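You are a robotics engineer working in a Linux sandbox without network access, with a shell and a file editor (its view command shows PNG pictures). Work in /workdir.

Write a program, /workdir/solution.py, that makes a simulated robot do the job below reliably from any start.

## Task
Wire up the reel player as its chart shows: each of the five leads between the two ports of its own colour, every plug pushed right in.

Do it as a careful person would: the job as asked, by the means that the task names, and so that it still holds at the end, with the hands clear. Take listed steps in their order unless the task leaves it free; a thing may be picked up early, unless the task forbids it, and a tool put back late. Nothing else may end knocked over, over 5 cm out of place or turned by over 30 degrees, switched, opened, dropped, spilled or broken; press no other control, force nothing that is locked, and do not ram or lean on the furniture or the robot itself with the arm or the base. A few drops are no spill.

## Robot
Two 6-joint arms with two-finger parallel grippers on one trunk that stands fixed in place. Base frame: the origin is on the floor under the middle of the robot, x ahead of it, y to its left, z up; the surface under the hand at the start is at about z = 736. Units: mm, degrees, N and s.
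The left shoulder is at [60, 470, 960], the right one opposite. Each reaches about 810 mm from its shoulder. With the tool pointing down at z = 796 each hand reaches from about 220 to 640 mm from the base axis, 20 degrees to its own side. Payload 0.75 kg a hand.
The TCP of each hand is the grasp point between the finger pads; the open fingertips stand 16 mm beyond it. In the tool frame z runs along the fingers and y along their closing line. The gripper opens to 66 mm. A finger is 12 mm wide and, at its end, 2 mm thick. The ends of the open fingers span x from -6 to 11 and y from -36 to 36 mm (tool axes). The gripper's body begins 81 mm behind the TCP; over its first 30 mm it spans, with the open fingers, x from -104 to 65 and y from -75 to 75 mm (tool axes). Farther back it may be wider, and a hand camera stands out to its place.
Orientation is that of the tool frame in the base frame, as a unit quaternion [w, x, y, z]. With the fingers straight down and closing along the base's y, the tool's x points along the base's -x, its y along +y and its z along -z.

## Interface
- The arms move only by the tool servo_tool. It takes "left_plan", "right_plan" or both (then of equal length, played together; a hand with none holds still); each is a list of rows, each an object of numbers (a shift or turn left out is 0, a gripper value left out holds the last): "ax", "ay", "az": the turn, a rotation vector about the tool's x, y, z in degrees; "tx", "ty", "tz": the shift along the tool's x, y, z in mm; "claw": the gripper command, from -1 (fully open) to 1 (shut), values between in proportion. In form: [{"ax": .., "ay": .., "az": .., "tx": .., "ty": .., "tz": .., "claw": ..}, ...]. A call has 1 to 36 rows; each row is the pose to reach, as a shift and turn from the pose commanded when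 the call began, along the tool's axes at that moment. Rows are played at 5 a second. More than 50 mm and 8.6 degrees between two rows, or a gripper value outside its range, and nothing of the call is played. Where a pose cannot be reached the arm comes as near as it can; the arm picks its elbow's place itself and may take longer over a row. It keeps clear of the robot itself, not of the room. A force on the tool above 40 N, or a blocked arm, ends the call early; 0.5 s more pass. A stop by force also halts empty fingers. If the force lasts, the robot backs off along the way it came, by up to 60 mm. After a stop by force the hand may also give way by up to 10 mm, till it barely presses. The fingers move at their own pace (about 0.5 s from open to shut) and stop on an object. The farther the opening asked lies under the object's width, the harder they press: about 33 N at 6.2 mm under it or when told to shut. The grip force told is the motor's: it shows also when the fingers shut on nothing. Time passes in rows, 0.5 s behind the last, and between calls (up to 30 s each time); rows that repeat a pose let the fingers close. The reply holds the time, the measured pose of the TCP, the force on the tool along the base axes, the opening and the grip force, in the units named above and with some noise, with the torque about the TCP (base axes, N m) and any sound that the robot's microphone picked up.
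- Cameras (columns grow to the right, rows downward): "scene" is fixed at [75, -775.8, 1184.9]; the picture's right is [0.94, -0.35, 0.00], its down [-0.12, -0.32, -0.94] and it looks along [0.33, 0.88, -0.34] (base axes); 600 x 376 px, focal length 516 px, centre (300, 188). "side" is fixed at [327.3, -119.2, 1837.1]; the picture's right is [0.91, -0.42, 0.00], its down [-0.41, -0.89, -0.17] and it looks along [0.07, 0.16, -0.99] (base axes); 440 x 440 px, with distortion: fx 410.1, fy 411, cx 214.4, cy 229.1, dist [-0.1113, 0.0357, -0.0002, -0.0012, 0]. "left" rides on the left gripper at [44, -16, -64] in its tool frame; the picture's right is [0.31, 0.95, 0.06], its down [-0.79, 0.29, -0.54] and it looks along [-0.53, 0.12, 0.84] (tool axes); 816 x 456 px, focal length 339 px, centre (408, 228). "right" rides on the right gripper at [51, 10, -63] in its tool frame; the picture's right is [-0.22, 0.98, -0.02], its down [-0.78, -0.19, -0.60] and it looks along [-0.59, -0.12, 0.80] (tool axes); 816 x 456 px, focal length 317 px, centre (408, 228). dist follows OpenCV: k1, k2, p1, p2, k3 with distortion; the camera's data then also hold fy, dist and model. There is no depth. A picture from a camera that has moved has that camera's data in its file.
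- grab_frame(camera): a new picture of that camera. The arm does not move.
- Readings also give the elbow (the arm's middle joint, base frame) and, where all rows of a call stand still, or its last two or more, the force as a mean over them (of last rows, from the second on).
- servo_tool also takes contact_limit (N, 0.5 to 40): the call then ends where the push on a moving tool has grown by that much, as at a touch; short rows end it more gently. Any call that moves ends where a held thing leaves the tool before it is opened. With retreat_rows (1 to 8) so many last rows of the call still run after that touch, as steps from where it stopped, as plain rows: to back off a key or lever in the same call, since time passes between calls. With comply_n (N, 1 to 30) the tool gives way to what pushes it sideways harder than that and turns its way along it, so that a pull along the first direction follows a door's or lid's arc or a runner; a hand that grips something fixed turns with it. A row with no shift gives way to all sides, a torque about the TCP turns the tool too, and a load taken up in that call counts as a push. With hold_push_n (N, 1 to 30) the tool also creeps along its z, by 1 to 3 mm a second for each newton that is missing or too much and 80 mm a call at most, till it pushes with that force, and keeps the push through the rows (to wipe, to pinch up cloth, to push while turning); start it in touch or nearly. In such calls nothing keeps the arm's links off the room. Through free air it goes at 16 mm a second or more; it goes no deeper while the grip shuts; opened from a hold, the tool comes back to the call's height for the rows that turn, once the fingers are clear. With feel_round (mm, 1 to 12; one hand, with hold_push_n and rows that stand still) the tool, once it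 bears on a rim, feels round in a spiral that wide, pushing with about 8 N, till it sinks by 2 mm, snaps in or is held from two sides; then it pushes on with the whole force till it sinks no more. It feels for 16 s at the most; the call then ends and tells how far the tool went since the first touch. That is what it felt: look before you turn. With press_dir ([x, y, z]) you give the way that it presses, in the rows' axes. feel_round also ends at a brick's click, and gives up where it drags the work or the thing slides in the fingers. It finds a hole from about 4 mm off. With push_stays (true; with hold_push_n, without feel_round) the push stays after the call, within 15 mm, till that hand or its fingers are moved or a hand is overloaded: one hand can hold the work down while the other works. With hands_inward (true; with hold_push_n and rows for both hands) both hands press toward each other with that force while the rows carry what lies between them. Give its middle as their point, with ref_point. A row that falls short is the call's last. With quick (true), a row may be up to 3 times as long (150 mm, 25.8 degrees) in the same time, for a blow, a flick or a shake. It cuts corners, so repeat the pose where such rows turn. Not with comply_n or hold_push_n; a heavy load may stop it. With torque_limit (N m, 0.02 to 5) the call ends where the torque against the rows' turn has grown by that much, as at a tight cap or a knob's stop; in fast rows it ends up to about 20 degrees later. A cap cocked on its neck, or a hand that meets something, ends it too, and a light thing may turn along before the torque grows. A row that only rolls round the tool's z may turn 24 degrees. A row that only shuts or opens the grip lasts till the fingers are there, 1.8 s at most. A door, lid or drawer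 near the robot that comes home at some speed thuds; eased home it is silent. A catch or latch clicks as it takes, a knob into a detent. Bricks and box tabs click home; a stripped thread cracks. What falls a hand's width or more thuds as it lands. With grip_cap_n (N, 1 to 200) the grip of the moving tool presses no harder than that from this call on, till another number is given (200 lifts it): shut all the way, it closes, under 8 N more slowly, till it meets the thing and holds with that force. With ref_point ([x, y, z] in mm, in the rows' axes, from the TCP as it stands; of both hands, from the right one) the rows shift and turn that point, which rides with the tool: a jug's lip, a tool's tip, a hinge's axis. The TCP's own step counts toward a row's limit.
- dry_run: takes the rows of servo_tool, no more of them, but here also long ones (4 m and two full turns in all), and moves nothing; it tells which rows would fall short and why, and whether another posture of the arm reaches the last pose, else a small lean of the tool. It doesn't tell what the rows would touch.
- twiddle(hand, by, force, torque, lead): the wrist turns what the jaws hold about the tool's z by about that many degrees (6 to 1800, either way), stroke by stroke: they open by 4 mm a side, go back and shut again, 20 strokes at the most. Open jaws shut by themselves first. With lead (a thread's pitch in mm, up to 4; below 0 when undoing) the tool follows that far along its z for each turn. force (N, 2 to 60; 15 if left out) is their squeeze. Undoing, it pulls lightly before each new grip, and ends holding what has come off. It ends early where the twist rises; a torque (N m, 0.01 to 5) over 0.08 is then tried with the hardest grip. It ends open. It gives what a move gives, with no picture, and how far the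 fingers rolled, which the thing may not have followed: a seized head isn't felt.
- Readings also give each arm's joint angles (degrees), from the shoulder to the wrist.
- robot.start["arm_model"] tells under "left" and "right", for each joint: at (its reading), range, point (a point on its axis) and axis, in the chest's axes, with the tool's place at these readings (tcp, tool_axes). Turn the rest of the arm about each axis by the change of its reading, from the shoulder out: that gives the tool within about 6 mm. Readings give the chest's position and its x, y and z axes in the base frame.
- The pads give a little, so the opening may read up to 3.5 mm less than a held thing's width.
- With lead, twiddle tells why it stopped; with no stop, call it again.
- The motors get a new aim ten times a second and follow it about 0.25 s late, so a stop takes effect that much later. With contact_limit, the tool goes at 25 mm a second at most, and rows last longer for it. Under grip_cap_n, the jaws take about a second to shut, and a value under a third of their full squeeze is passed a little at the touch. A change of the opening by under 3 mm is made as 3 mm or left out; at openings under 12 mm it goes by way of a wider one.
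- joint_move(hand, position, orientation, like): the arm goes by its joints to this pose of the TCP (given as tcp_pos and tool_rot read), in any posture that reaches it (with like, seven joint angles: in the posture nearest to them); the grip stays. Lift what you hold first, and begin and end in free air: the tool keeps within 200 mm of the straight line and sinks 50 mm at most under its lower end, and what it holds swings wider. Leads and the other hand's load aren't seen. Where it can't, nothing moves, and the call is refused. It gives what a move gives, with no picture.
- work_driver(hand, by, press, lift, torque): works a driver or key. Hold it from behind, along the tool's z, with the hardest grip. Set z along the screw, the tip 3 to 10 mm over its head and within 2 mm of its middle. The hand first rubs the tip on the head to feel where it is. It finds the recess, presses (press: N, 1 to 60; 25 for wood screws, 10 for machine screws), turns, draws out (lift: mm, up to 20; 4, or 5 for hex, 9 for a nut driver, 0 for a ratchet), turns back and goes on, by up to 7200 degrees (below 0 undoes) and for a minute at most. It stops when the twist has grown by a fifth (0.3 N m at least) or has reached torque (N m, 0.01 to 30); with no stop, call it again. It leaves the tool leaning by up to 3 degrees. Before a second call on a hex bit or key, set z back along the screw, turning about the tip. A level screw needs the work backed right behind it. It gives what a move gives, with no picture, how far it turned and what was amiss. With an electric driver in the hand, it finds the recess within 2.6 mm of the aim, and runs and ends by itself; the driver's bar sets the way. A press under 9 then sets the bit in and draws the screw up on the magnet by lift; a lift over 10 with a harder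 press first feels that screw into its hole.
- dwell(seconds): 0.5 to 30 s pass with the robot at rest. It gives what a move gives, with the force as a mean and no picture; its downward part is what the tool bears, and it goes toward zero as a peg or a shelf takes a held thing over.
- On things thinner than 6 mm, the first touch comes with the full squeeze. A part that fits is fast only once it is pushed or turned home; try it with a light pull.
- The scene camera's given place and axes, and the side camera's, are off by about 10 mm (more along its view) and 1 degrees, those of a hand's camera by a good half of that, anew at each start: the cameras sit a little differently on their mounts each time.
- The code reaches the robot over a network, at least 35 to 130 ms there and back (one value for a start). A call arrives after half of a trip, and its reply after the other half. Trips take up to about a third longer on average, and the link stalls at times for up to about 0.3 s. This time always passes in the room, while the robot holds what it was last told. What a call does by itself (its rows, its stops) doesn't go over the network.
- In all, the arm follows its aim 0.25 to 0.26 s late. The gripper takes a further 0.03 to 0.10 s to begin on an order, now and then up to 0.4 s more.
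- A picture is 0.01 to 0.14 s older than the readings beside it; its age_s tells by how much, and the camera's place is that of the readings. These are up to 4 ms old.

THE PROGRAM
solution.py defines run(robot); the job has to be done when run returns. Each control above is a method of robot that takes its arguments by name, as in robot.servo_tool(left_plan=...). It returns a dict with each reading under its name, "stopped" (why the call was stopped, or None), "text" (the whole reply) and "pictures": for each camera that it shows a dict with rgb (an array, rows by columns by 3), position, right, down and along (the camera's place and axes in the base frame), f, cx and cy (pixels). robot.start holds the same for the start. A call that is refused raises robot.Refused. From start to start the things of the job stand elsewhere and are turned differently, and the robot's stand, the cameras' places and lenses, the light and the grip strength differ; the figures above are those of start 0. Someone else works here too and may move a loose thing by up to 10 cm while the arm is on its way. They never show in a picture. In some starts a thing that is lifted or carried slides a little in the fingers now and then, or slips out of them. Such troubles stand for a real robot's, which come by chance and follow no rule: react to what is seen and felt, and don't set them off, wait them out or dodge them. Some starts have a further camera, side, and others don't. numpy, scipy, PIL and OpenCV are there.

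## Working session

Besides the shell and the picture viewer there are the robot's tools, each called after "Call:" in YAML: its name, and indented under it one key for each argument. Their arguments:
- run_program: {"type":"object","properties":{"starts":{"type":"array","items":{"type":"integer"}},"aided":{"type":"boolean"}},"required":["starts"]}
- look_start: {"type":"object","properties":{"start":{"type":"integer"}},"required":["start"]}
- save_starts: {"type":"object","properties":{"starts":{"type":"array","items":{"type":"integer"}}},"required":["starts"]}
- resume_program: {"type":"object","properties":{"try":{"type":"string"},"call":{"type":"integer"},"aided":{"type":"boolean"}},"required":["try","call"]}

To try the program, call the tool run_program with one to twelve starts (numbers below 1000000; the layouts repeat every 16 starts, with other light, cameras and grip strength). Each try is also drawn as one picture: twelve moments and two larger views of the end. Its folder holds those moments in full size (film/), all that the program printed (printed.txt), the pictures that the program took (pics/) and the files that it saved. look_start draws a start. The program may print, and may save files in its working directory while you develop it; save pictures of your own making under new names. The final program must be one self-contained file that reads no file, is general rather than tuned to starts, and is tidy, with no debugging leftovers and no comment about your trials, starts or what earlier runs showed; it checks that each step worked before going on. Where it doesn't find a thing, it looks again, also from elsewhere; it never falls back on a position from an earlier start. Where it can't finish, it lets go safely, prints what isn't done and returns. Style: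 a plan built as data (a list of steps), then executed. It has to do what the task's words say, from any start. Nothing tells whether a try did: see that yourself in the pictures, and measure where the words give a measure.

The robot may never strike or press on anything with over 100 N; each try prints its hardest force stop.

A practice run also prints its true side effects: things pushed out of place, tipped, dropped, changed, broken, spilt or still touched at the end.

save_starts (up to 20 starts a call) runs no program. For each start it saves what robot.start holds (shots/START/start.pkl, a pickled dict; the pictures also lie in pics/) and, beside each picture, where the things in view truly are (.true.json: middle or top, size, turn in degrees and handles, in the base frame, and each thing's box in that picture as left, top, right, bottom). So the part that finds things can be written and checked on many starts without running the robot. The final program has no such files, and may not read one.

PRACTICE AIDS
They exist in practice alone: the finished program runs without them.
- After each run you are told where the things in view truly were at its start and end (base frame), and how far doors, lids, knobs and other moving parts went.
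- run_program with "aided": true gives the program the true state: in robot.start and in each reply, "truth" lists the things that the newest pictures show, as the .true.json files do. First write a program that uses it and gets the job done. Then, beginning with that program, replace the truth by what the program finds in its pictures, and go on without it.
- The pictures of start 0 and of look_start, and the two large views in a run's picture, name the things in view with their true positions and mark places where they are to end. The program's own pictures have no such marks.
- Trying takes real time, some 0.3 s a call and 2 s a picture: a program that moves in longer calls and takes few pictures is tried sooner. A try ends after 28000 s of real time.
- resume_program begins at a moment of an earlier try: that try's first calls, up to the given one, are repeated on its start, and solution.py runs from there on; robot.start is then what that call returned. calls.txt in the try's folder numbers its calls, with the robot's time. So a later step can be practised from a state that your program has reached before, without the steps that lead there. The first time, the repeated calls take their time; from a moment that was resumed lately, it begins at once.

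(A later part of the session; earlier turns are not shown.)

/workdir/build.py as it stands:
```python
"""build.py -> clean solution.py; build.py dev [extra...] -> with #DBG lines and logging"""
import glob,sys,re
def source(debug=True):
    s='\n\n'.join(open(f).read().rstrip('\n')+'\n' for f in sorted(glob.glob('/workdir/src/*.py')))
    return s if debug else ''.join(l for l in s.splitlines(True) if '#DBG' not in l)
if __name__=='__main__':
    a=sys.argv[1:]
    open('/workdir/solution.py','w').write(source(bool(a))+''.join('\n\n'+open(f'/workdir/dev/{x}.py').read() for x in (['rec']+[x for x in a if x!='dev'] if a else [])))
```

```bash
cd /workdir && sed -n 1,100p solution.py; grep -n "dbg\|REC\|DBG\|print(\|open(\|pickle\|run [0-9]\|start [0-9]" solution.py
```

```text
"""Wires up the reel player: each of the five leads goes between the two ports of its own colour.

The hand cameras are first located on the fingers, and the arms are calibrated on the ports. Then each plug is found,
picked up, seen in the fingers and pushed into its port till it clicks. Pictures from close by tell whether it is right
in. The plan, a list of steps, stands at the end of this file.
"""

import contextlib
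import copy
import itertools
from dataclasses import dataclass, field

import cv2
import numpy as np
from scipy import ndimage
from scipy.optimize import least_squares
from scipy.spatial import ConvexHull
from scipy.spatial.transform import Rotation

# ---------------------------------------------------------------- geometry
# Poses are 4 x 4 matrices in millimetres; joint angles are in radians.


def pose(place=(0, 0, 0), yaw=0.0, pitch=0.0, roll=0.0):
    """A pose from a place and angles in degrees; a positive pitch raises its x axis."""
    result = np.eye(4)
    result[:3, :3] = Rotation.from_euler("ZYX", [yaw, -pitch, roll], degrees=True).as_matrix()
    result[:3, 3] = place
    return result


def angles(frame):
    """Yaw, pitch and roll of a pose, as pose() takes them."""
    return Rotation.from_matrix(frame[:3, :3]).as_euler("ZYX", degrees=True) * [1, -1, 1]


FINGERS_DOWN = np.diag([-1.0, 1.0, -1.0, 1.0])


def tool_pose(place, yaw=0.0, pitch=0.0, roll=0.0):
    """The tool with its fingers down; a positive pitch points them ahead."""
    return pose(place, yaw, pitch, roll) @ FINGERS_DOWN


def screw(step):
    """The pose made of a shift and a rotation vector."""
    result = np.eye(4)
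    result[:3, :3] = cv2.Rodrigues(np.array(step[3:], float))[0]
    result[:3, 3] = step[:3]
    return result


def unscrew(frame):
    return np.r_[frame[:3, 3], Rotation.from_matrix(frame[:3, :3]).as_rotvec()]


def between(first, second):
    """The second pose, seen from the first."""
    return np.linalg.solve(first, second)


def carry(frame, points):
    return np.asarray(points) @ frame[:3, :3].T + frame[:3, 3]


def within(frame, points):
    return (np.asarray(points) - frame[:3, 3]) @ frame[:3, :3]


def raised(frame, height):
    return pose((0, 0, height)) @ frame


def level(frame):
    return pose(frame[:3, 3], angles(frame)[0])


def distance(first, second):
    return np.linalg.norm(first[:3, 3] - second[:3, 3])


def unit(vectors):
    return vectors / (np.linalg.norm(vectors, axis=-1, keepdims=True) + 1e-12)


def lattice(*marks):
    return np.stack(np.meshgrid(*marks, indexing="ij"), axis=-1)


def softened(errors, tolerance):
    """Errors in a form whose squares grow only slowly beyond the tolerance, so that outliers don't rule a fit."""
    return np.sign(errors) * tolerance * np.sqrt(np.log1p((errors / tolerance) ** 2))


def pose_from_axes(place, axes):
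    left, _, right = np.linalg.svd(np.transpose(axes))
    result = pose(place)
    result[:3, :3] = left @ right
    return result

413:CORRECTION_SPREAD = np.repeat([np.radians(1), np.radians(3), 0.5, np.radians(0.2), 2.0, np.radians(0.4)], 3)
457:        return values[:36].reshape(2, 18) * CORRECTION_SPREAD, values[39:].reshape(-1, 3), values[36], values[37:39]
476:    values = np.concatenate([arm.correction / CORRECTION_SPREAD for arm in arms]
940:        self.correction = np.zeros(len(CORRECTION_SPREAD))
1169:    def is_open(self, frame):
1746:            for grip, turn in itertools.product(grips, (180, 0)) if bench.is_open(haul @ hold) else ():
1973:        print(f"Not done: {title} ({reason})")
```

```bash
cd /workdir && grep -v "#DBG" src/50_arm.py
```

```text
# ---------------------------------------------------------------- arms

FULL_OPENING = 66.0
# The joints are soft, so each one's aim has to lead it:
SAG = np.radians([0, 2.2, 1.46, 1.96, 0.83, 0]) / 1000  # against the arm's weight, for each millimetre of lever,
STICK = np.radians([0.14, 0.14, 0.32, 0.16, 0.18, 0.12])  # against its friction,
DRAG = np.radians([0, 1.31, 0.09, 0.46, 0.48, 0]) / 1000  # which grows with that lever,
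GIVE = np.radians([0.8, 0.33, 0.2, 0.85, 0.45, 1.0]) / 1000  # and for each N mm of further load.
AIM_NOISE = np.repeat([0.65, 0.003], 3)  # an aim is off by about this much, in millimetres and radians
MOST_LEAD = 75.0  # an arm that trails its aim by much more counts as blocked
FAR_OFF = 35.0  # an arm that misses its goal by more has given way to an overload


class Setback(Exception):
    """A step did not work out."""


class Stopped(Setback):
    """The robot ended a move early."""


class OutOfReach(Setback):
    """The arm can't take a pose."""


class Arm:
    """One arm. Poses given to it and told by it are true ones: the readings, corrected by its calibration."""

    def __init__(self, robot, name):
        self.robot, self.name = robot, name
        self.side = 1 if name == "left" else -1
        self.model = self.chain = Chain(robot.start["arm_model"][name], np.array(robot.start["chest position"]))
        self.correction = np.zeros(len(CORRECTION_SPREAD))
        self.mount = self.told_mount = between(self.chain.tool, told_camera(robot.start["pictures"][name]))
        self.tint = np.ones(3, np.float32)
        self.twin, self.clicked = None, False
        self.trim = np.zeros(6)  # further lead against the pull of a cable
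        self.read(robot.start)
        self.aim, self.goal, self.heading = self.lead(self.joints), self.joints, np.zeros(6)

    def read(self, reply):
        w, x, y, z = reply[self.name + "_tool_rot"]
        told = pose_from_axes(reply[self.name + "_tcp_pos"], Rotation.from_quat([x, y, z, w]).as_matrix().T)
        self.posture = list(reply[self.name + "_joint angles"])
        rounded = np.radians(self.posture)[self.chain.moving]
        exact = self.chain.inverse(told, rounded)
        self.joints = rounded if exact is None else exact
        self.opening = reply[self.name + "_width"]
        self.clicked |= "snap" in (reply.get("heard") or "")

    @property
    def tool(self):
        return self.model.forward(self.joints)

    @property
    def miss(self):
        return distance(self.tool, self.model.forward(self.goal))

    def mirrored(self, x, y, z, yaw=0, pitch=0, roll=0):
        """A pose that is given for the left arm, for this one."""
        return tool_pose((x, self.side * y, z), self.side * yaw, pitch, self.side * roll)

    def look(self):
        self.read(self.robot.dwell(seconds=0.5))
        return View(self, self.robot.grab_frame(camera=self.name)["pictures"][self.name])

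    def lead(self, joints, heading=0.0, force=(0, 0, 0)):
        """The aim that brings the joints here, when they come with this heading and the tool pushes with this force."""
        levers = self.model.jacobian(joints)[:3]
        friction = (STICK + DRAG * abs(levers[2])) * heading
        return self.chain.forward(joints + self.trim + SAG * levers[2] + friction + GIVE * (force @ levers))

    def bearable(self, force):
        """The push, slanted away from the shoulder by as much as the soft first joint needs."""
        for slant in np.arange(0, 1, 0.02):
            slanted = force + self.side * slant * np.cross(force, (0, 0, 1))
            if distance(self.lead(self.joints, force=slanted), self.chain.forward(self.joints)) < MOST_LEAD:
                break
        return slanted

    def rest(self):
        """Commands the pose that holds the arm where it is, so that later shifts start from a known aim."""
        self.aim = self.lead(self.joints)
        x, y, z, w = Rotation.from_matrix(self.aim[:3, :3]).as_quat().tolist()
        with contextlib.suppress(self.robot.Refused):
            self.read(self.robot.joint_move(
                hand=self.name, position=self.aim[:3, 3].tolist(), orientation=[w, x, y, z], like=self.posture))
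        self.goal, self.heading = self.joints, np.zeros(6)

    def halt(self, reason):
        """Gives up a move. A stop changes the aims of both arms, so both are set anew."""
        self.rest()
        self.twin.rest()
        raise Stopped(reason)

    def play(self, aims, opening=None):
        for first in range(0, len(aims), 36):
            rows = []
            for aim in aims[first:first + 36]:
                step = unscrew(between(self.aim, aim)) / DEGREES
                rows.append(dict(zip(("tx", "ty", "tz", "ax", "ay", "az"), step.round(4).tolist())))
                if opening is not None:
                    rows[-1]["claw"] = float(1 - 2 * opening / FULL_OPENING)
            try:
                reply = self.robot.servo_tool(**{self.name + "_plan": rows})
            except self.robot.Refused as refusal:
                self.rest()
                raise Setback(f"a move was refused: {refusal}") from refusal
            self.aim = aim
            self.read(reply)
            if reply["stopped"] or "out of reach" in reply["text"]:
                self.halt(reply["stopped"] or "a pose was out of reach")

    def set_fingers(self, opening):
        self.play([self.aim] * 4, opening)

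    def follow(self, path, opening=None, force=(0, 0, 0)):
        aims, last = [self.aim], self.joints
        for joints in path:
            self.heading = np.clip(self.heading + (joints - last) / np.radians(0.06), -1, 1)
            self.goal = last = joints
            aims += straight_line(aims[-1], self.lead(joints, self.heading, force), 40)
        self.play(aims[1:], opening)
        if self.miss > FAR_OFF:
            self.halt("the arm is far off its aim")

    def reach(self, goal, joints):
        joints = self.model.inverse(goal, joints)
        if joints is None:
            raise OutOfReach("a pose is out of reach")
        return joints

    def ease(self, goal):
        """By how many degrees the arm keeps from its stops, its full stretch and a straight or rolled-over wrist."""
        joints = self.model.inverse(goal, self.chain.zero)
        if joints is None:
            return -100.0
        elbow, roll, wrist = np.degrees(joints[2:5])
        shoulder, bend, twist = np.degrees(self.chain.limits[:, 1] - abs(joints))[[1, 4, 5]]
        return min(3 * (shoulder - 1), 2 * bend, 2 * twist, elbow - 28, (100 - abs(roll)) / 2, wrist - 10)

    def strain(self, goal, direction):
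        """How ill the arm is placed for a push in this direction: by the force that its friction takes up,
        by the force that a small error in its aim makes, and by the lever on its soft first joint."""
        joints = self.model.inverse(goal, self.chain.zero)
        if joints is None:
            return 45.0
        jacobian = self.model.jacobian(joints)
        inverse = np.linalg.pinv(jacobian)
        drag = (STICK + DRAG * abs(jacobian[2])) / GIVE @ abs(inverse[:, :3] @ direction)
        jitter = np.linalg.norm((inverse.T / GIVE @ inverse)[:2] * AIM_NOISE)
        return min(45.0, drag / 2 + jitter / 4 + abs(jacobian[:3, 0] @ direction) / 40)

    def way_to(self, goal, pace):
        """Joint angles that take the TCP straight to the goal, while the wrist's joints turn evenly."""
        start, end, path = self.model.forward(self.goal), self.reach(goal, self.chain.zero), []
        count = 2 + int(max(distance(start, goal), 360 * abs(end - self.goal).max()) / pace)
        for part in (1 - np.cos(np.linspace(0, np.pi, count + 1)[1:])) / 2:
            joints, place = self.goal + part * (end - self.goal), (start + part * (goal - start))[:3, 3]
            for _ in range(3):
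                error = place - self.model.forward(joints)[:3, 3]
                joints[:3] += np.linalg.lstsq(self.model.jacobian(joints)[:3, :3], error, rcond=0.02)[0]
            path.append(joints)
        return path

    def travel(self, goal, opening=None):
        self.follow(self.way_to(goal, 25.0), opening)

    def move(self, goal, opening=None, pace=15.0, force=(0, 0, 0)):
        """Shifts and turns the tool evenly to the goal, by pace millimetres a row."""
        path = [self.goal]
        for frame in straight_line(self.model.forward(self.goal), goal, pace):
            path.append(self.reach(frame, path[-1]))
        self.follow(path[1:], opening, force)
```

```bash
cd /workdir && rm -f v/white.pkl v/survey.pkl; python3 build.py && cp -r src old/src_032 && md5sum solution.py; df -h /workdir | tail -1
```

```text
97cef2cba024ca97338fe4fd1045e62b  solution.py
/dev/vda        252G   13G   69G  16% /
```

Call:
run_program:
  starts: [50004,50005,50006,50007,50008,50009,50010,50011,50012,50013,50014,50015]

```text
start 50004: the program ran to its end; ended at 1592 s after 1187 calls; force stops 6, the hardest at 40 N; side effects: none; picture: runs/032_start50004/film.png
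truly, at the start (base frame, mm): red sound lead middle [322.0, -62.0, 750.0]; red sound plug middle [446.0, -32.0, 752.0], turned -89.0 degrees; red sound plug middle [440.0, -104.0, 752.0], turned -95.0 degrees; blue usb lead middle [360.0, -19.0, 749.0]; blue usb plug middle [406.0, 90.0, 752.0], turned -45.0 degrees; blue usb plug middle [472.0, 48.0, 752.0], turned -42.0 degrees; white sound lead middle [275.0, 182.0, 749.0]; white sound plug middle [365.0, 270.0, 752.0], turned -63.0 degrees; white sound plug middle [398.0, 206.0, 752.0], turned -63.0 degrees; green power lead middle [487.0, -294.0, 749.0]; green power plug middle [583.0, -216.0, 753.0], turned -68.0 degrees; green power plug middle [610.0, -282.0, 753.0], turned -68.0 degrees; yellow video lead middle [348.0, 247.0, 750.0]; yellow video plug middle [415.0, 351.0, 752.0], turned -50.0 degrees; yellow video plug middle [461.0, 296.0, 752.0], turned -50.0 degrees; tiny paintbrush middle [416.0, -383.0, 789.0], turned 103.0 degrees
truly, at the end (base frame, mm): red sound lead middle [474.0, -114.0, 767.0]; red sound plug middle [545.0, 37.0, 786.0], turned -77.0 degrees; red sound plug middle [602.0, -218.0, 786.0], turned -78.0 degrees; blue usb lead middle [433.0, 12.0, 766.0]; blue usb plug middle [523.0, 123.0, 786.0], turned -77.0 degrees; blue usb plug middle [561.0, -43.0, 786.0], turned -77.0 degrees; white sound lead middle [375.0, 299.0, 766.0]; white sound plug middle [455.0, 436.0, 787.0], turned -77.0 degrees; white sound plug middle [506.0, 210.0, 786.0], turned -78.0 degrees; green power lead middle [451.0, -47.0, 767.0]; green power plug middle [533.0, 79.0, 786.0], turned -77.0 degrees; green power plug middle [580.0, -129.0, 787.0], turned -78.0 degrees; yellow video lead middle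 [385.0, 217.0, 766.0]; yellow video plug middle [480.0, 315.0, 786.0], turned -77.0 degrees; yellow video plug middle [513.0, 166.0, 786.0], turned -77.0 degrees; tiny paintbrush middle [416.0, -383.0, 789.0], turned 103.0 degrees

start 50005: the program ran to its end; ended at 1458 s after 1159 calls; force stops 6, the hardest at 40 N; side effects: none; picture: runs/032_start50005/film.png
truly, at the start (base frame, mm): red sound lead middle [367.0, -41.0, 740.0]; red sound plug middle [492.0, -44.0, 743.0], turned -108.0 degrees; red sound plug middle [469.0, -113.0, 743.0], turned -108.0 degrees; blue usb lead middle [349.0, 68.0, 741.0]; blue usb plug middle [472.0, 79.0, 743.0], turned -101.0 degrees; blue usb plug middle [456.0, 8.0, 743.0], turned -101.0 degrees; white sound lead middle [313.0, 118.0, 741.0]; white sound plug middle [414.0, 190.0, 743.0], turned -72.0 degrees; white sound plug middle [439.0, 121.0, 743.0], turned -72.0 degrees; green power lead middle [320.0, -198.0, 741.0]; green power plug middle [437.0, -237.0, 744.0], turned -125.0 degrees; green power plug middle [395.0, -296.0, 744.0], turned -125.0 degrees; yellow video lead middle [310.0, 247.0, 741.0]; yellow video plug middle [391.0, 339.0, 744.0], turned -59.0 degrees; yellow video plug middle [429.0, 278.0, 744.0], turned -59.0 degrees; tiny paintbrush middle [267.0, -399.0, 779.0], turned 87.0 degrees
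truly, at the end (base frame, mm): red sound lead middle [401.0, -140.0, 759.0]; red sound plug middle [505.0, -26.0, 776.0], turned -93.0 degrees; red sound plug middle [492.0, -289.0, 776.0], turned -94.0 degrees; blue usb lead middle [427.0, 34.0, 761.0]; blue usb plug middle [506.0, 60.0, 776.0], turned -94.0 degrees; blue usb plug middle [498.0, -110.0, 776.0], turned -94.0 degrees; white sound lead middle [419.0, 243.0, 757.0]; white sound plug middle [523.0, 379.0, 776.0], turned -92.0 degrees; white sound plug middle [513.0, 146.0, 776.0], turned -92.0 degrees; green power lead middle [394.0, -100.0, 757.0]; green power plug middle [505.0, 17.0, 776.0], turned -92.0 degrees; green power plug middle [494.0, -198.0, 776.0], turned -93.0 degrees; yellow video lead middle [399.0, 185.0, 756.0]; yellow video plug middle [515.0, 257.0, 776.0], turned -93.0 degrees; yellow video plug middle [508.0, 103.0, 776.0], turned -93.0 degrees; tiny paintbrush middle [267.0, -399.0, 779.0], turned 87.0 degrees

start 50006: the program ran to its end; ended at 1258 s after 976 calls; force stops 1, the hardest at 40 N; side effects: none; picture: runs/032_start50006/film.png
truly, at the start (base frame, mm): red sound lead middle [319.0, -148.0, 745.0]; red sound plug middle [415.0, -66.0, 747.0], turned -66.0 degrees; red sound plug middle [445.0, -132.0, 747.0], turned -66.0 degrees; blue usb lead middle [294.0, 10.0, 746.0]; blue usb plug middle [399.0, 75.0, 747.0], turned -77.0 degrees; blue usb plug middle [417.0, 4.0, 747.0], turned -76.0 degrees; white sound lead middle [343.0, 47.0, 745.0]; white sound plug middle [411.0, 143.0, 747.0], turned -58.0 degrees; white sound plug middle [472.0, 90.0, 747.0], turned -57.0 degrees; green power lead middle [371.0, -256.0,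 745.0]; green power plug middle [492.0, -228.0, 748.0], turned -94.0 degrees; green power plug middle [486.0, -300.0, 748.0], turned -94.0 degrees; yellow video lead middle [334.0, 277.0, 745.0]; yellow video plug middle [447.0, 328.0, 748.0], turned -83.0 degrees; yellow video plug middle [456.0, 256.0, 748.0], turned -83.0 degrees; tiny paintbrush middle [386.0, -411.0, 784.0], turned 100.0 degrees
truly, at the end (base frame, mm): red sound lead middle [454.0, -142.0, 763.0]; red sound plug middle [533.0, 2.0, 782.0], turned -79.0 degrees; red sound plug middle [578.0, -254.0, 783.0], turned -80.0 degrees; blue usb lead middle [418.0, -15.0, 762.0]; blue usb plug middle [514.0, 90.0, 782.0], turned -80.0 degrees; blue usb plug middle [544.0, -78.0, 782.0], turned -80.0 degrees; white sound lead middle [378.0, 259.0, 765.0]; white sound plug middle [460.0, 405.0, 782.0], turned -79.0 degrees; white sound plug middle [501.0, 179.0, 782.0], turned -80.0 degrees; green power lead middle [435.0, -82.0, 763.0]; green power plug middle [522.0, 45.0, 782.0], turned -79.0 degrees; green power plug middle [560.0, -164.0, 782.0], turned -81.0 degrees; yellow video lead middle [381.0, 213.0, 763.0]; yellow video plug middle [479.0, 284.0, 782.0], turned -80.0 degrees; yellow video plug middle [506.0, 134.0, 782.0], turned -80.0 degrees; tiny paintbrush middle [386.0, -411.0, 784.0], turned 100.0 degrees

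start 50007: the program ran to its end; ended at 1431 s after 1111 calls; force stops 2, the hardest at 40 N; side effects: none; picture: runs/032_start50007/film.png
truly, at the start (base frame, mm): red sound lead middle [398.0, -104.0, 745.0]; red sound plug middle [497.0, -26.0, 748.0], turned -68.0 degrees; red sound plug middle [524.0, -92.0, 748.0], turned -68.0 degrees; blue usb lead middle [317.0, 12.0, 745.0]; blue usb plug middle [422.0, 78.0, 748.0], turned -75.0 degrees; blue usb plug middle [441.0, 8.0, 748.0], turned -75.0 degrees; white sound lead middle [258.0, 254.0, 747.0]; white sound plug middle [385.0, 257.0, 748.0], turned -96.0 degrees; white sound plug middle [368.0, 194.0, 748.0], turned -105.0 degrees; green power lead middle [387.0, -297.0, 745.0]; green power plug middle [466.0, -201.0, 749.0], turned -56.0 degrees; green power plug middle [506.0, -261.0, 749.0], turned -56.0 degrees; yellow video lead middle [273.0, 322.0, 745.0]; yellow video plug middle [371.0, 398.0, 748.0], turned -69.0 degrees; yellow video plug middle [397.0, 331.0, 748.0], turned -70.0 degrees; tiny paintbrush middle [397.0, -388.0, 787.0], turned 102.0 degrees
truly, at the end (base frame, mm): red sound lead middle [456.0, -118.0, 762.0]; red sound plug middle [530.0, 27.0, 783.0], turned -77.0 degrees; red sound plug middle [584.0, -226.0, 783.0], turned -78.0 degrees; blue usb lead middle [415.0, 13.0, 762.0]; blue usb plug middle [509.0, 116.0, 782.0], turned -78.0 degrees; blue usb plug middle [544.0, -50.0, 783.0], turned -79.0 degrees; white sound lead middle [363.0, 293.0, 766.0]; white sound plug middle [493.0, 206.0, 783.0], turned 102.0 degrees; white sound plug middle [446.0, 430.0, 783.0], turned 102.0 degrees; green power lead middle [435.0, -59.0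, 763.0]; green power plug middle [519.0, 71.0, 783.0], turned -77.0 degrees; green power plug middle [562.0, -136.0, 783.0], turned -78.0 degrees; yellow video lead middle [371.0, 214.0, 761.0]; yellow video plug middle [468.0, 309.0, 783.0], turned -78.0 degrees; yellow video plug middle [499.0, 161.0, 783.0], turned -79.0 degrees; tiny paintbrush middle [397.0, -388.0, 787.0], turned 102.0 degrees

start 50008: the program ran to its end; ended at 1488 s after 1112 calls; force stops 4, the hardest at 40 N; side effects: none; picture: runs/032_start50008/film.png
truly, at the start (base frame, mm): red sound lead middle [292.0, -149.0, 742.0]; red sound plug middle [418.0, -158.0, 744.0], turned -112.0 degrees; red sound plug middle [388.0, -233.0, 744.0], turned -113.0 degrees; blue usb lead middle [319.0, -85.0, 742.0]; blue usb plug middle [406.0, 3.0, 744.0], turned -61.0 degrees; blue usb plug middle [440.0, -61.0, 744.0], turned -64.0 degrees; white sound lead middle [376.0, 221.0, 741.0]; white sound plug middle [500.0, 243.0, 744.0], turned -96.0 degrees; white sound plug middle [492.0, 172.0, 744.0], turned -96.0 degrees; green power lead middle [357.0, -324.0, 742.0]; green power plug middle [479.0, -346.0, 745.0], turned -117.0 degrees; green power plug middle [446.0, -410.0, 745.0], turned -117.0 degrees; yellow video lead middle [285.0, 336.0, 742.0]; yellow video plug middle [402.0, 295.0, 745.0], turned -127.0 degrees; yellow video plug middle [359.0, 237.0, 745.0], turned -126.0 degrees; tiny paintbrush middle [275.0, -480.0, 784.0], turned 87.0 degrees
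truly, at the end (base frame, mm): red sound lead middle [401.0, -233.0, 760.0]; red sound plug middle [510.0, -110.0, 778.0], turned -92.0 degrees; red sound plug middle [497.0, -370.0, 779.0], turned -93.0 degrees; blue usb lead middle [395.0, -101.0, 758.0]; blue usb plug middle [511.0, -20.0, 779.0], turned -93.0 degrees; blue usb plug middle [504.0, -190.0, 778.0], turned -93.0 degrees; white sound lead middle [416.0, 189.0, 758.0]; white sound plug middle [529.0, 299.0, 779.0], turned -93.0 degrees; white sound plug middle [518.0, 69.0, 778.0], turned -93.0 degrees; green power lead middle [395.0, -169.0, 759.0]; green power plug middle [510.0, -65.0, 778.0], turned -92.0 degrees; green power plug middle [499.0, -277.0, 778.0], turned -95.0 degrees; yellow video lead middle [402.0, 103.0, 760.0]; yellow video plug middle [521.0, 176.0, 779.0], turned -93.0 degrees; yellow video plug middle [513.0, 24.0, 778.0], turned -93.0 degrees; hourglass middle [455.0, 483.0, 804.0], turned -93.0 degrees

start 50009: the program ran to its end; ended at 1423 s after 1127 calls; force stops 2, the hardest at 40 N; side effects: none; picture: runs/032_start50009/film.png
truly, at the start (base frame, mm): red sound lead middle [319.0, -190.0, 744.0]; red sound plug middle [396.0, -89.0, 745.0], turned -54.0 degrees; red sound plug middle [440.0, -149.0, 745.0], turned -58.0 degrees; blue usb lead middle [276.0, -35.0, 744.0]; blue usb plug middle [381.0, 32.0, 745.0], turned -74.0 degrees; blue usb plug middle [400.0, -38.0, 745.0], turned -74.0 degrees; white sound lead middle [332.0, 21.0, 743.0]; white sound plug middle [443.0, 83.0, 745.0], turned -77.0 degrees; white sound plug middle [459.0, 13.0, 745.0], turned -77.0 degrees; green power lead middle [312.0, -219.0,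 744.0]; green power plug middle [438.0, -229.0, 747.0], turned -108.0 degrees; green power plug middle [411.0, -292.0, 746.0], turned -110.0 degrees; yellow video lead middle [300.0, 215.0, 743.0]; yellow video plug middle [385.0, 306.0, 746.0], turned -60.0 degrees; yellow video plug middle [422.0, 244.0, 746.0], turned -60.0 degrees; tiny paintbrush middle [306.0, -450.0, 784.0], turned 93.0 degrees
truly, at the end (base frame, mm): red sound lead middle [408.0, -179.0, 760.0]; red sound plug middle [501.0, -63.0, 781.0], turned -87.0 degrees; red sound plug middle [515.0, -319.0, 781.0], turned -88.0 degrees; blue usb lead middle [389.0, -40.0, 758.0]; blue usb plug middle [494.0, 30.0, 781.0], turned -89.0 degrees; blue usb plug middle [503.0, -140.0, 781.0], turned -88.0 degrees; white sound lead middle [419.0, 185.0, 771.0]; white sound plug middle [482.0, 349.0, 781.0], turned -86.0 degrees; white sound plug middle [493.0, 122.0, 781.0], turned -86.0 degrees; green power lead middle [398.0, -147.0, 761.0]; green power plug middle [497.0, -17.0, 781.0], turned -86.0 degrees; green power plug middle [507.0, -228.0, 781.0], turned -88.0 degrees; yellow video lead middle [416.0, 118.0, 770.0]; yellow video plug middle [485.0, 227.0, 781.0], turned -87.0 degrees; yellow video plug middle [492.0, 76.0, 781.0], turned -87.0 degrees; tiny paintbrush middle [306.0, -450.0, 784.0], turned 93.0 degrees

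start 50010: the program ran to its end; ended at 1357 s after 1006 calls; force stops 3, the hardest at 40 N; side effects: none; picture: runs/032_start50010/film.png
truly, at the start (base frame, mm): red sound lead middle [328.0, -190.0, 739.0]; red sound plug middle [453.0, -180.0, 742.0], turned -102.0 degrees; red sound plug middle [438.0, -251.0, 742.0], turned -102.0 degrees; blue usb lead middle [287.0, -20.0, 739.0]; blue usb plug middle [410.0, -29.0, 741.0], turned -111.0 degrees; blue usb plug middle [384.0, -96.0, 741.0], turned -111.0 degrees; white sound lead middle [391.0, 140.0, 739.0]; white sound plug middle [518.0, 164.0, 742.0], turned -102.0 degrees; white sound plug middle [503.0, 94.0, 742.0], turned -102.0 degrees; green power lead middle [307.0, -360.0, 739.0]; green power plug middle [420.0, -308.0, 742.0], turned -82.0 degrees; green power plug middle [429.0, -380.0, 742.0], turned -82.0 degrees; yellow video lead middle [299.0, 223.0, 739.0]; yellow video plug middle [413.0, 271.0, 742.0], turned -84.0 degrees; yellow video plug middle [420.0, 200.0, 742.0], turned -84.0 degrees; tiny paintbrush middle [267.0, -482.0, 778.0], turned 86.0 degrees
truly, at the end (base frame, mm): red sound lead middle [414.0, -245.0, 763.0]; red sound plug middle [514.0, -115.0, 775.0], turned -94.0 degrees; red sound plug middle [494.0, -378.0, 775.0], turned -95.0 degrees; blue usb lead middle [399.0, -104.0, 755.0]; blue usb plug middle [517.0, -29.0, 775.0], turned -93.0 degrees; blue usb plug middle [505.0, -198.0, 775.0], turned -94.0 degrees; white sound lead middle [427.0, 180.0, 755.0]; white sound plug middle [542.0, 290.0, 775.0], turned -93.0 degrees; white sound plug middle [526.0, 59.0, 775.0], turned -95.0 degrees; green power lead middle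 [399.0, -166.0, 756.0]; green power plug middle [514.0, -72.0, 775.0], turned -92.0 degrees; green power plug middle [499.0, -285.0, 775.0], turned -96.0 degrees; yellow video lead middle [413.0, 96.0, 755.0]; yellow video plug middle [531.0, 168.0, 775.0], turned -94.0 degrees; yellow video plug middle [520.0, 15.0, 775.0], turned -94.0 degrees; tiny paintbrush middle [267.0, -482.0, 778.0], turned 86.0 degrees

start 50011: the program ran to its end; ended at 1344 s after 1026 calls; force stops 1, the hardest at 40 N; side effects: none; picture: runs/032_start50011/film.png
truly, at the start (base frame, mm): red sound lead middle [297.0, -198.0, 740.0]; red sound plug middle [388.0, -103.0, 741.0], turned -58.0 degrees; red sound plug middle [416.0, -167.0, 741.0], turned -59.0 degrees; blue usb lead middle [328.0, 30.0, 738.0]; blue usb plug middle [453.0, 28.0, 741.0], turned -108.0 degrees; blue usb plug middle [430.0, -40.0, 741.0], turned -108.0 degrees; white sound lead middle [266.0, 99.0, 740.0]; white sound plug middle [392.0, 91.0, 741.0], turned -110.0 degrees; white sound plug middle [368.0, 23.0, 741.0], turned -111.0 degrees; green power lead middle [299.0, -272.0, 739.0]; green power plug middle [405.0, -222.0, 743.0], turned -83.0 degrees; green power plug middle [429.0, -284.0, 742.0], turned -82.0 degrees; yellow video lead middle [324.0, 286.0, 739.0]; yellow video plug middle [448.0, 283.0, 742.0], turned -109.0 degrees; yellow video plug middle [425.0, 214.0, 742.0], turned -109.0 degrees; tiny paintbrush middle [323.0, -440.0, 776.0], turned 95.0 degrees
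truly, at the end (base frame, mm): red sound lead middle [414.0, -170.0, 758.0]; red sound plug middle [504.0, -44.0, 777.0], turned -85.0 degrees; red sound plug middle [528.0, -301.0, 777.0], turned -85.0 degrees; blue usb lead middle [390.0, -45.0, 756.0]; blue usb plug middle [494.0, 47.0, 776.0], turned -85.0 degrees; blue usb plug middle [508.0, -121.0, 777.0], turned -87.0 degrees; white sound lead middle [372.0, 234.0, 756.0]; white sound plug middle [468.0, 366.0, 777.0], turned -84.0 degrees; white sound plug middle [488.0, 139.0, 777.0], turned -85.0 degrees; green power lead middle [409.0, -136.0, 760.0]; green power plug middle [498.0, 2.0, 777.0], turned -84.0 degrees; green power plug middle [516.0, -209.0, 777.0], turned -86.0 degrees; yellow video lead middle [374.0, 186.0, 755.0]; yellow video plug middle [476.0, 244.0, 776.0], turned -85.0 degrees; yellow video plug middle [490.0, 93.0, 777.0], turned -85.0 degrees; tiny paintbrush middle [323.0, -440.0, 776.0], turned 95.0 degrees

start 50012: the program ran to its end; ended at 1304 s after 1047 calls; force stops 6, the hardest at 40 N; side effects: none; picture: runs/032_start50012/film.png
truly, at the start (base frame, mm): red sound lead middle [300.0, -201.0, 738.0]; red sound plug middle [426.0, -214.0, 741.0], turned -113.0 degrees; red sound plug middle [398.0, -281.0, 741.0], turned -113.0 degrees; blue usb lead middle [285.0, -27.0, 738.0]; blue usb plug middle [403.0, 12.0, 740.0], turned -88.0 degrees; blue usb plug middle [405.0, -60.0, 740.0], turned -88.0 degrees; white sound lead middle [343.0, 149.0, 738.0]; white sound plug middle [469.0, 164.0, 741.0], turned -100.0 degrees; white sound plug middle [457.0, 93.0, 741.0], turned -100.0 degrees; green power lead middle [304.0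, -411.0, 738.0]; green power plug middle [412.0, -350.0, 742.0], turned -77.0 degrees; green power plug middle [428.0, -420.0, 742.0], turned -77.0 degrees; yellow video lead middle [274.0, 197.0, 739.0]; yellow video plug middle [376.0, 270.0, 741.0], turned -71.0 degrees; yellow video plug middle [398.0, 201.0, 741.0], turned -71.0 degrees; hourglass middle [493.0, 446.0, 806.0], turned -98.0 degrees
truly, at the end (base frame, mm): red sound lead middle [368.0, -262.0, 757.0]; red sound plug middle [489.0, -151.0, 776.0], turned -98.0 degrees; red sound plug middle [452.0, -406.0, 777.0], turned -98.0 degrees; blue usb lead middle [375.0, -129.0, 755.0]; blue usb plug middle [499.0, -60.0, 776.0], turned -97.0 degrees; blue usb plug middle [475.0, -228.0, 776.0], turned -98.0 degrees; white sound lead middle [423.0, 158.0, 755.0]; white sound plug middle [547.0, 257.0, 777.0], turned -98.0 degrees; white sound plug middle [515.0, 31.0, 776.0], turned -98.0 degrees; green power lead middle [369.0, -200.0, 756.0]; green power plug middle [493.0, -106.0, 776.0], turned -97.0 degrees; green power plug middle [463.0, -315.0, 776.0], turned -98.0 degrees; yellow video lead middle [403.0, 76.0, 754.0]; yellow video plug middle [527.0, 136.0, 776.0], turned -98.0 degrees; yellow video plug middle [505.0, -14.0, 776.0], turned -98.0 degrees; hourglass middle [493.0, 446.0, 806.0], turned -98.0 degrees

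start 50013: the program ran to its end; ended at 1296 s after 1059 calls; force stops 6, the hardest at 40 N; side effects: none; picture: runs/032_start50013/film.png
truly, at the start (base frame, mm): red sound lead middle [335.0, -132.0, 741.0]; red sound plug middle [455.0, -89.0, 742.0], turned -87.0 degrees; red sound plug middle [458.0, -161.0, 742.0], turned -87.0 degrees; blue usb lead middle [327.0, -74.0, 740.0]; blue usb plug middle [450.0, -55.0, 742.0], turned -98.0 degrees; blue usb plug middle [440.0, -126.0, 742.0], turned -98.0 degrees; white sound lead middle [351.0, 60.0, 740.0]; white sound plug middle [425.0, 163.0, 742.0], turned -52.0 degrees; white sound plug middle [469.0, 106.0, 742.0], turned -52.0 degrees; green power lead middle [368.0, -289.0, 740.0]; green power plug middle [492.0, -289.0, 743.0], turned -107.0 degrees; green power plug middle [471.0, -358.0, 743.0], turned -107.0 degrees; yellow video lead middle [336.0, 342.0, 740.0]; yellow video plug middle [460.0, 344.0, 743.0], turned -106.0 degrees; yellow video plug middle [440.0, 274.0, 743.0], turned -106.0 degrees; hourglass middle [416.0, 533.0, 805.0], turned -87.0 degrees
truly, at the end (base frame, mm): red sound lead middle [428.0, -186.0, 759.0]; red sound plug middle [525.0, -53.0, 777.0], turned -87.0 degrees; red sound plug middle [538.0, -312.0, 778.0], turned -88.0 degrees; blue usb lead middle [409.0, -51.0, 756.0]; blue usb plug middle [518.0, 37.0, 777.0], turned -87.0 degrees; blue usb plug middle [526.0, -132.0, 777.0], turned -88.0 degrees; white sound lead middle [402.0, 237.0, 757.0]; white sound plug middle [506.0, 357.0, 777.0], turned -87.0 degrees; white sound plug middle [516.0, 129.0, 777.0], turned -88.0 degrees; green power lead middle [417.0, -119.0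, 757.0]; green power plug middle [520.0, -8.0, 777.0], turned -86.0 degrees; green power plug middle [531.0, -220.0, 778.0], turned -88.0 degrees; yellow video lead middle [398.0, 155.0, 756.0]; yellow video plug middle [509.0, 234.0, 777.0], turned -87.0 degrees; yellow video plug middle [516.0, 83.0, 777.0], turned -87.0 degrees; tiny paintbrush middle [327.0, -442.0, 778.0], turned 93.0 degrees

start 50014: the program ran to its end; ended at 1294 s after 1041 calls; force stops 4, the hardest at 40 N; side effects: none; picture: runs/032_start50014/film.png
truly, at the start (base frame, mm): red sound lead middle [265.0, -208.0, 734.0]; red sound plug middle [365.0, -130.0, 737.0], turned -69.0 degrees; red sound plug middle [391.0, -198.0, 737.0], turned -69.0 degrees; blue usb lead middle [279.0, -52.0, 734.0]; blue usb plug middle [384.0, 15.0, 737.0], turned -74.0 degrees; blue usb plug middle [403.0, -55.0, 737.0], turned -74.0 degrees; white sound lead middle [333.0, 81.0, 734.0]; white sound plug middle [445.0, 139.0, 737.0], turned -79.0 degrees; white sound plug middle [459.0, 68.0, 737.0], turned -79.0 degrees; green power lead middle [339.0, -261.0, 734.0]; green power plug middle [461.0, -211.0, 738.0], turned -114.0 degrees; green power plug middle [431.0, -277.0, 738.0], turned -114.0 degrees; yellow video lead middle [378.0, 300.0, 734.0]; yellow video plug middle [496.0, 262.0, 737.0], turned -125.0 degrees; yellow video plug middle [455.0, 203.0, 737.0], turned -125.0 degrees; tiny paintbrush middle [235.0, -492.0, 776.0], turned 86.0 degrees
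truly, at the end (base frame, mm): red sound lead middle [368.0, -248.0, 753.0]; red sound plug middle [480.0, -130.0, 771.0], turned -93.0 degrees; red sound plug middle [461.0, -389.0, 771.0], turned -95.0 degrees; blue usb lead middle [366.0, -114.0, 751.0]; blue usb plug middle [484.0, -40.0, 771.0], turned -94.0 degrees; blue usb plug middle [472.0, -209.0, 771.0], turned -94.0 degrees; white sound lead middle [394.0, 169.0, 752.0]; white sound plug middle [511.0, 279.0, 771.0], turned -94.0 degrees; white sound plug middle [493.0, 49.0, 771.0], turned -95.0 degrees; green power lead middle [372.0, -210.0, 753.0]; green power plug middle [481.0, -84.0, 771.0], turned -94.0 degrees; green power plug middle [465.0, -297.0, 772.0], turned -95.0 degrees; yellow video lead middle [380.0, 92.0, 750.0]; yellow video plug middle [499.0, 157.0, 771.0], turned -94.0 degrees; yellow video plug middle [488.0, 5.0, 771.0], turned -94.0 degrees; hourglass middle [442.0, 465.0, 794.0], turned -94.0 degrees

start 50015: the program ran to its end; ended at 1732 s after 1262 calls; force stops 3, the hardest at 40 N; side effects: none; picture: runs/032_start50015/film.png
truly, at the start (base frame, mm): red sound lead middle [368.0, -153.0, 738.0]; red sound plug middle [493.0, -157.0, 740.0], turned -108.0 degrees; red sound plug middle [469.0, -226.0, 740.0], turned -109.0 degrees; blue usb lead middle [376.0, -78.0, 738.0]; blue usb plug middle [458.0, 14.0, 739.0], turned -57.0 degrees; blue usb plug middle [494.0, -47.0, 739.0], turned -60.0 degrees; white sound lead middle [306.0, 153.0, 739.0]; white sound plug middle [431.0, 141.0, 740.0], turned -107.0 degrees; white sound plug middle [402.0, 73.0, 740.0], turned -115.0 degrees; green power lead middle [266.0, -226.0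, 737.0]; green power plug middle [385.0, -257.0, 740.0], turned -122.0 degrees; green power plug middle [347.0, -318.0, 740.0], turned -122.0 degrees; yellow video lead middle [325.0, 207.0, 737.0]; yellow video plug middle [414.0, 284.0, 740.0], turned -71.0 degrees; yellow video plug middle [452.0, 219.0, 740.0], turned -67.0 degrees; tiny paintbrush middle [320.0, -455.0, 779.0], turned 93.0 degrees
truly, at the end (base frame, mm): red sound lead middle [430.0, -195.0, 753.0]; red sound plug middle [524.0, -59.0, 772.0], turned -87.0 degrees; red sound plug middle [536.0, -324.0, 772.0], turned -88.0 degrees; blue usb lead middle [411.0, -66.0, 752.0]; blue usb plug middle [518.0, 25.0, 772.0], turned -87.0 degrees; blue usb plug middle [526.0, -145.0, 772.0], turned -87.0 degrees; white sound lead middle [404.0, 221.0, 753.0]; white sound plug middle [516.0, 109.0, 772.0], turned 92.0 degrees; white sound plug middle [504.0, 345.0, 772.0], turned 93.0 degrees; green power lead middle [418.0, -129.0, 754.0]; green power plug middle [520.0, -17.0, 772.0], turned -87.0 degrees; green power plug middle [530.0, -233.0, 772.0], turned -87.0 degrees; yellow video lead middle [402.0, 148.0, 749.0]; yellow video plug middle [508.0, 222.0, 772.0], turned -86.0 degrees; yellow video plug middle [516.0, 67.0, 772.0], turned -87.0 degrees; tiny paintbrush middle [320.0, -455.0, 779.0], turned 93.0 degrees
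```

```bash
cd /workdir; wc -c runs/032_*/printed.txt; cat > d46.py <<'E'
import numpy as np
# order: red red blue blue white white green green yellow yellow
D={50004:"545 37 602 -218 523 123 561 -43 455 436 506 210 533 79 580 -129 480 315 513 166",
50005:"505 -26 492 -289 506 60 498 -110 523 379 513 146 505 17 494 -198 515 257 508 103",
50006:"533 2 578 -254 514 90 544 -78 460 405 501 179 522 45 560 -164 479 284 506 134",
50007:"530 27 584 -226 509 116 544 -50 493 206 446 430 519 71 562 -136 468 309 499 161",
50008:"510 -110 497 -370 511 -20 504 -190 529 299 518 69 510 -65 499 -277 521 176 513 24",
50009:"501 -63 515 -319 494 30 503 -140 482 349 493 122 497 -17 507 -228 485 227 492 76",
50010:"514 -115 494 -378 517 -29 505 -198 542 290 526 59 514 -72 499 -285 531 168 520 15",
50011:"504 -44 528 -301 494 47 508 -121 468 366 488 139 498 2 516 -209 476 244 490 93",
50012:"489 -151 452 -406 499 -60 475 -228 547 257 515 31 493 -106 463 -315 527 136 505 -14",
50013:"525 -53 538 -312 518 37 526 -132 506 357 516 129 520 -8 531 -220 509 234 516 83",
50014:"480 -130 461 -389 484 -40 472 -209 511 279 493 49 481 -84 465 -297 499 157 488 5",
50015:"524 -59 536 -324 518 25 526 -145 516 109 504 345 520 -17 530 -233 508 222 516 67"}
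C='rrbbwwggyy';R=[]
off=np.zeros(10)
for it in range(5):
    R=[]
    for k,s in D.items():
        P=np.array(s.split(),float).reshape(-1,2);a=np.polyfit(P[:,1],P[:,0]-off,1);R.append((P[:,0]-np.polyval(a,P[:,1]))/np.hypot(1,a[0]))
    R=np.array(R);off=np.repeat(R.reshape(-1,5,2).mean((0,2)),2)
print('offset by kind',off[::2].round(1))
for (k,s),r in zip(D.items(),R):
    P=np.array(s.split(),float).reshape(-1,2);print(k,''.join(C[i] for i in np.argsort(-P[:,1])),'most out of line %.1f'%abs(r-off).max())
E
python3 d46.py; head -c 600 runs/032_start50015/calls.txt; for d in runs/032_*; do echo $d $(grep -ci "thud" $d/calls.txt) $(grep -ci "snap" $d/calls.txt); done; cmp solution.py runs/032_start50015/solution.py && echo same
```

```text
0 runs/032_start50004/printed.txt
0 runs/032_start50005/printed.txt
0 runs/032_start50006/printed.txt
0 runs/032_start50007/printed.txt
0 runs/032_start50008/printed.txt
0 runs/032_start50009/printed.txt
0 runs/032_start50010/printed.txt
0 runs/032_start50011/printed.txt
0 runs/032_start50012/printed.txt
0 runs/032_start50013/printed.txt
0 runs/032_start50014/printed.txt
0 runs/032_start50015/printed.txt
0 total
offset by kind [ 1.6 -1.   1.5 -0.8 -1.2]
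50004 wywybgrbgr most out of line 0.6
50005 wywybgrbgr most out of line 0.7
50006 wywybgrbgr most out of line 0.5
50007 wywybgrbgr most out of line 0.4
50008 wywybgrbgr most out of line 0.7
50009 wywybgrbgr most out of line 0.9
50010 wywybgrbgr most out of line 0.6
50011 wywybgrbgr most out of line 0.8
50012 wywybgrbgr most out of line 0.6
50013 wywybgrbgr most out of line 0.6
50014 wywybgrbgr most out of line 0.5
50015 wywybgrbgr most out of line 0.8
1 0.8 s joint_move
2 1.6 s joint_move
3 4.4 s servo_tool
4 6.9 s servo_tool
5 8.0 s dwell
6 8.1 s grab_frame
7 9.7 s servo_tool
8 10.8 s dwell
9 10.9 s grab_frame
10 12.5 s servo_tool
11 13.6 s dwell
12 13.7 s grab_frame
13 15.4 s servo_tool
14 16.5 s dwell
15 16.6 s grab_frame
16 19.6 s servo_tool
17 22.5 s servo_tool
18 23.6 s dwell
19 23.7 s grab_frame
20 25.3 s servo_tool
21 26.4 s dwell
22 26.5 s grab_frame
23 28.1 s servo_tool
24 29.2 s dwell
25 29.3 s grab_frame
26 30.9 s servo_tool
27 32.0 s dwell
28 32.1 s grab_frame
29 34.6 s servo_tool
30 35.7 s dwell
31 35.8 s grab_frame
32 41.5 s runs/032_start50004 0 0
runs/032_start50005 0 0
runs/032_start50006 0 0
runs/032_start50007 0 0
runs/032_start50008 0 0
runs/032_start50009 0 0
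runs/032_start50010 0 0
runs/032_start50011 0 0
runs/032_start50012 0 0
runs/032_start50013 0 0
runs/032_start50014 0 0
runs/032_start50015 0 0
same
```

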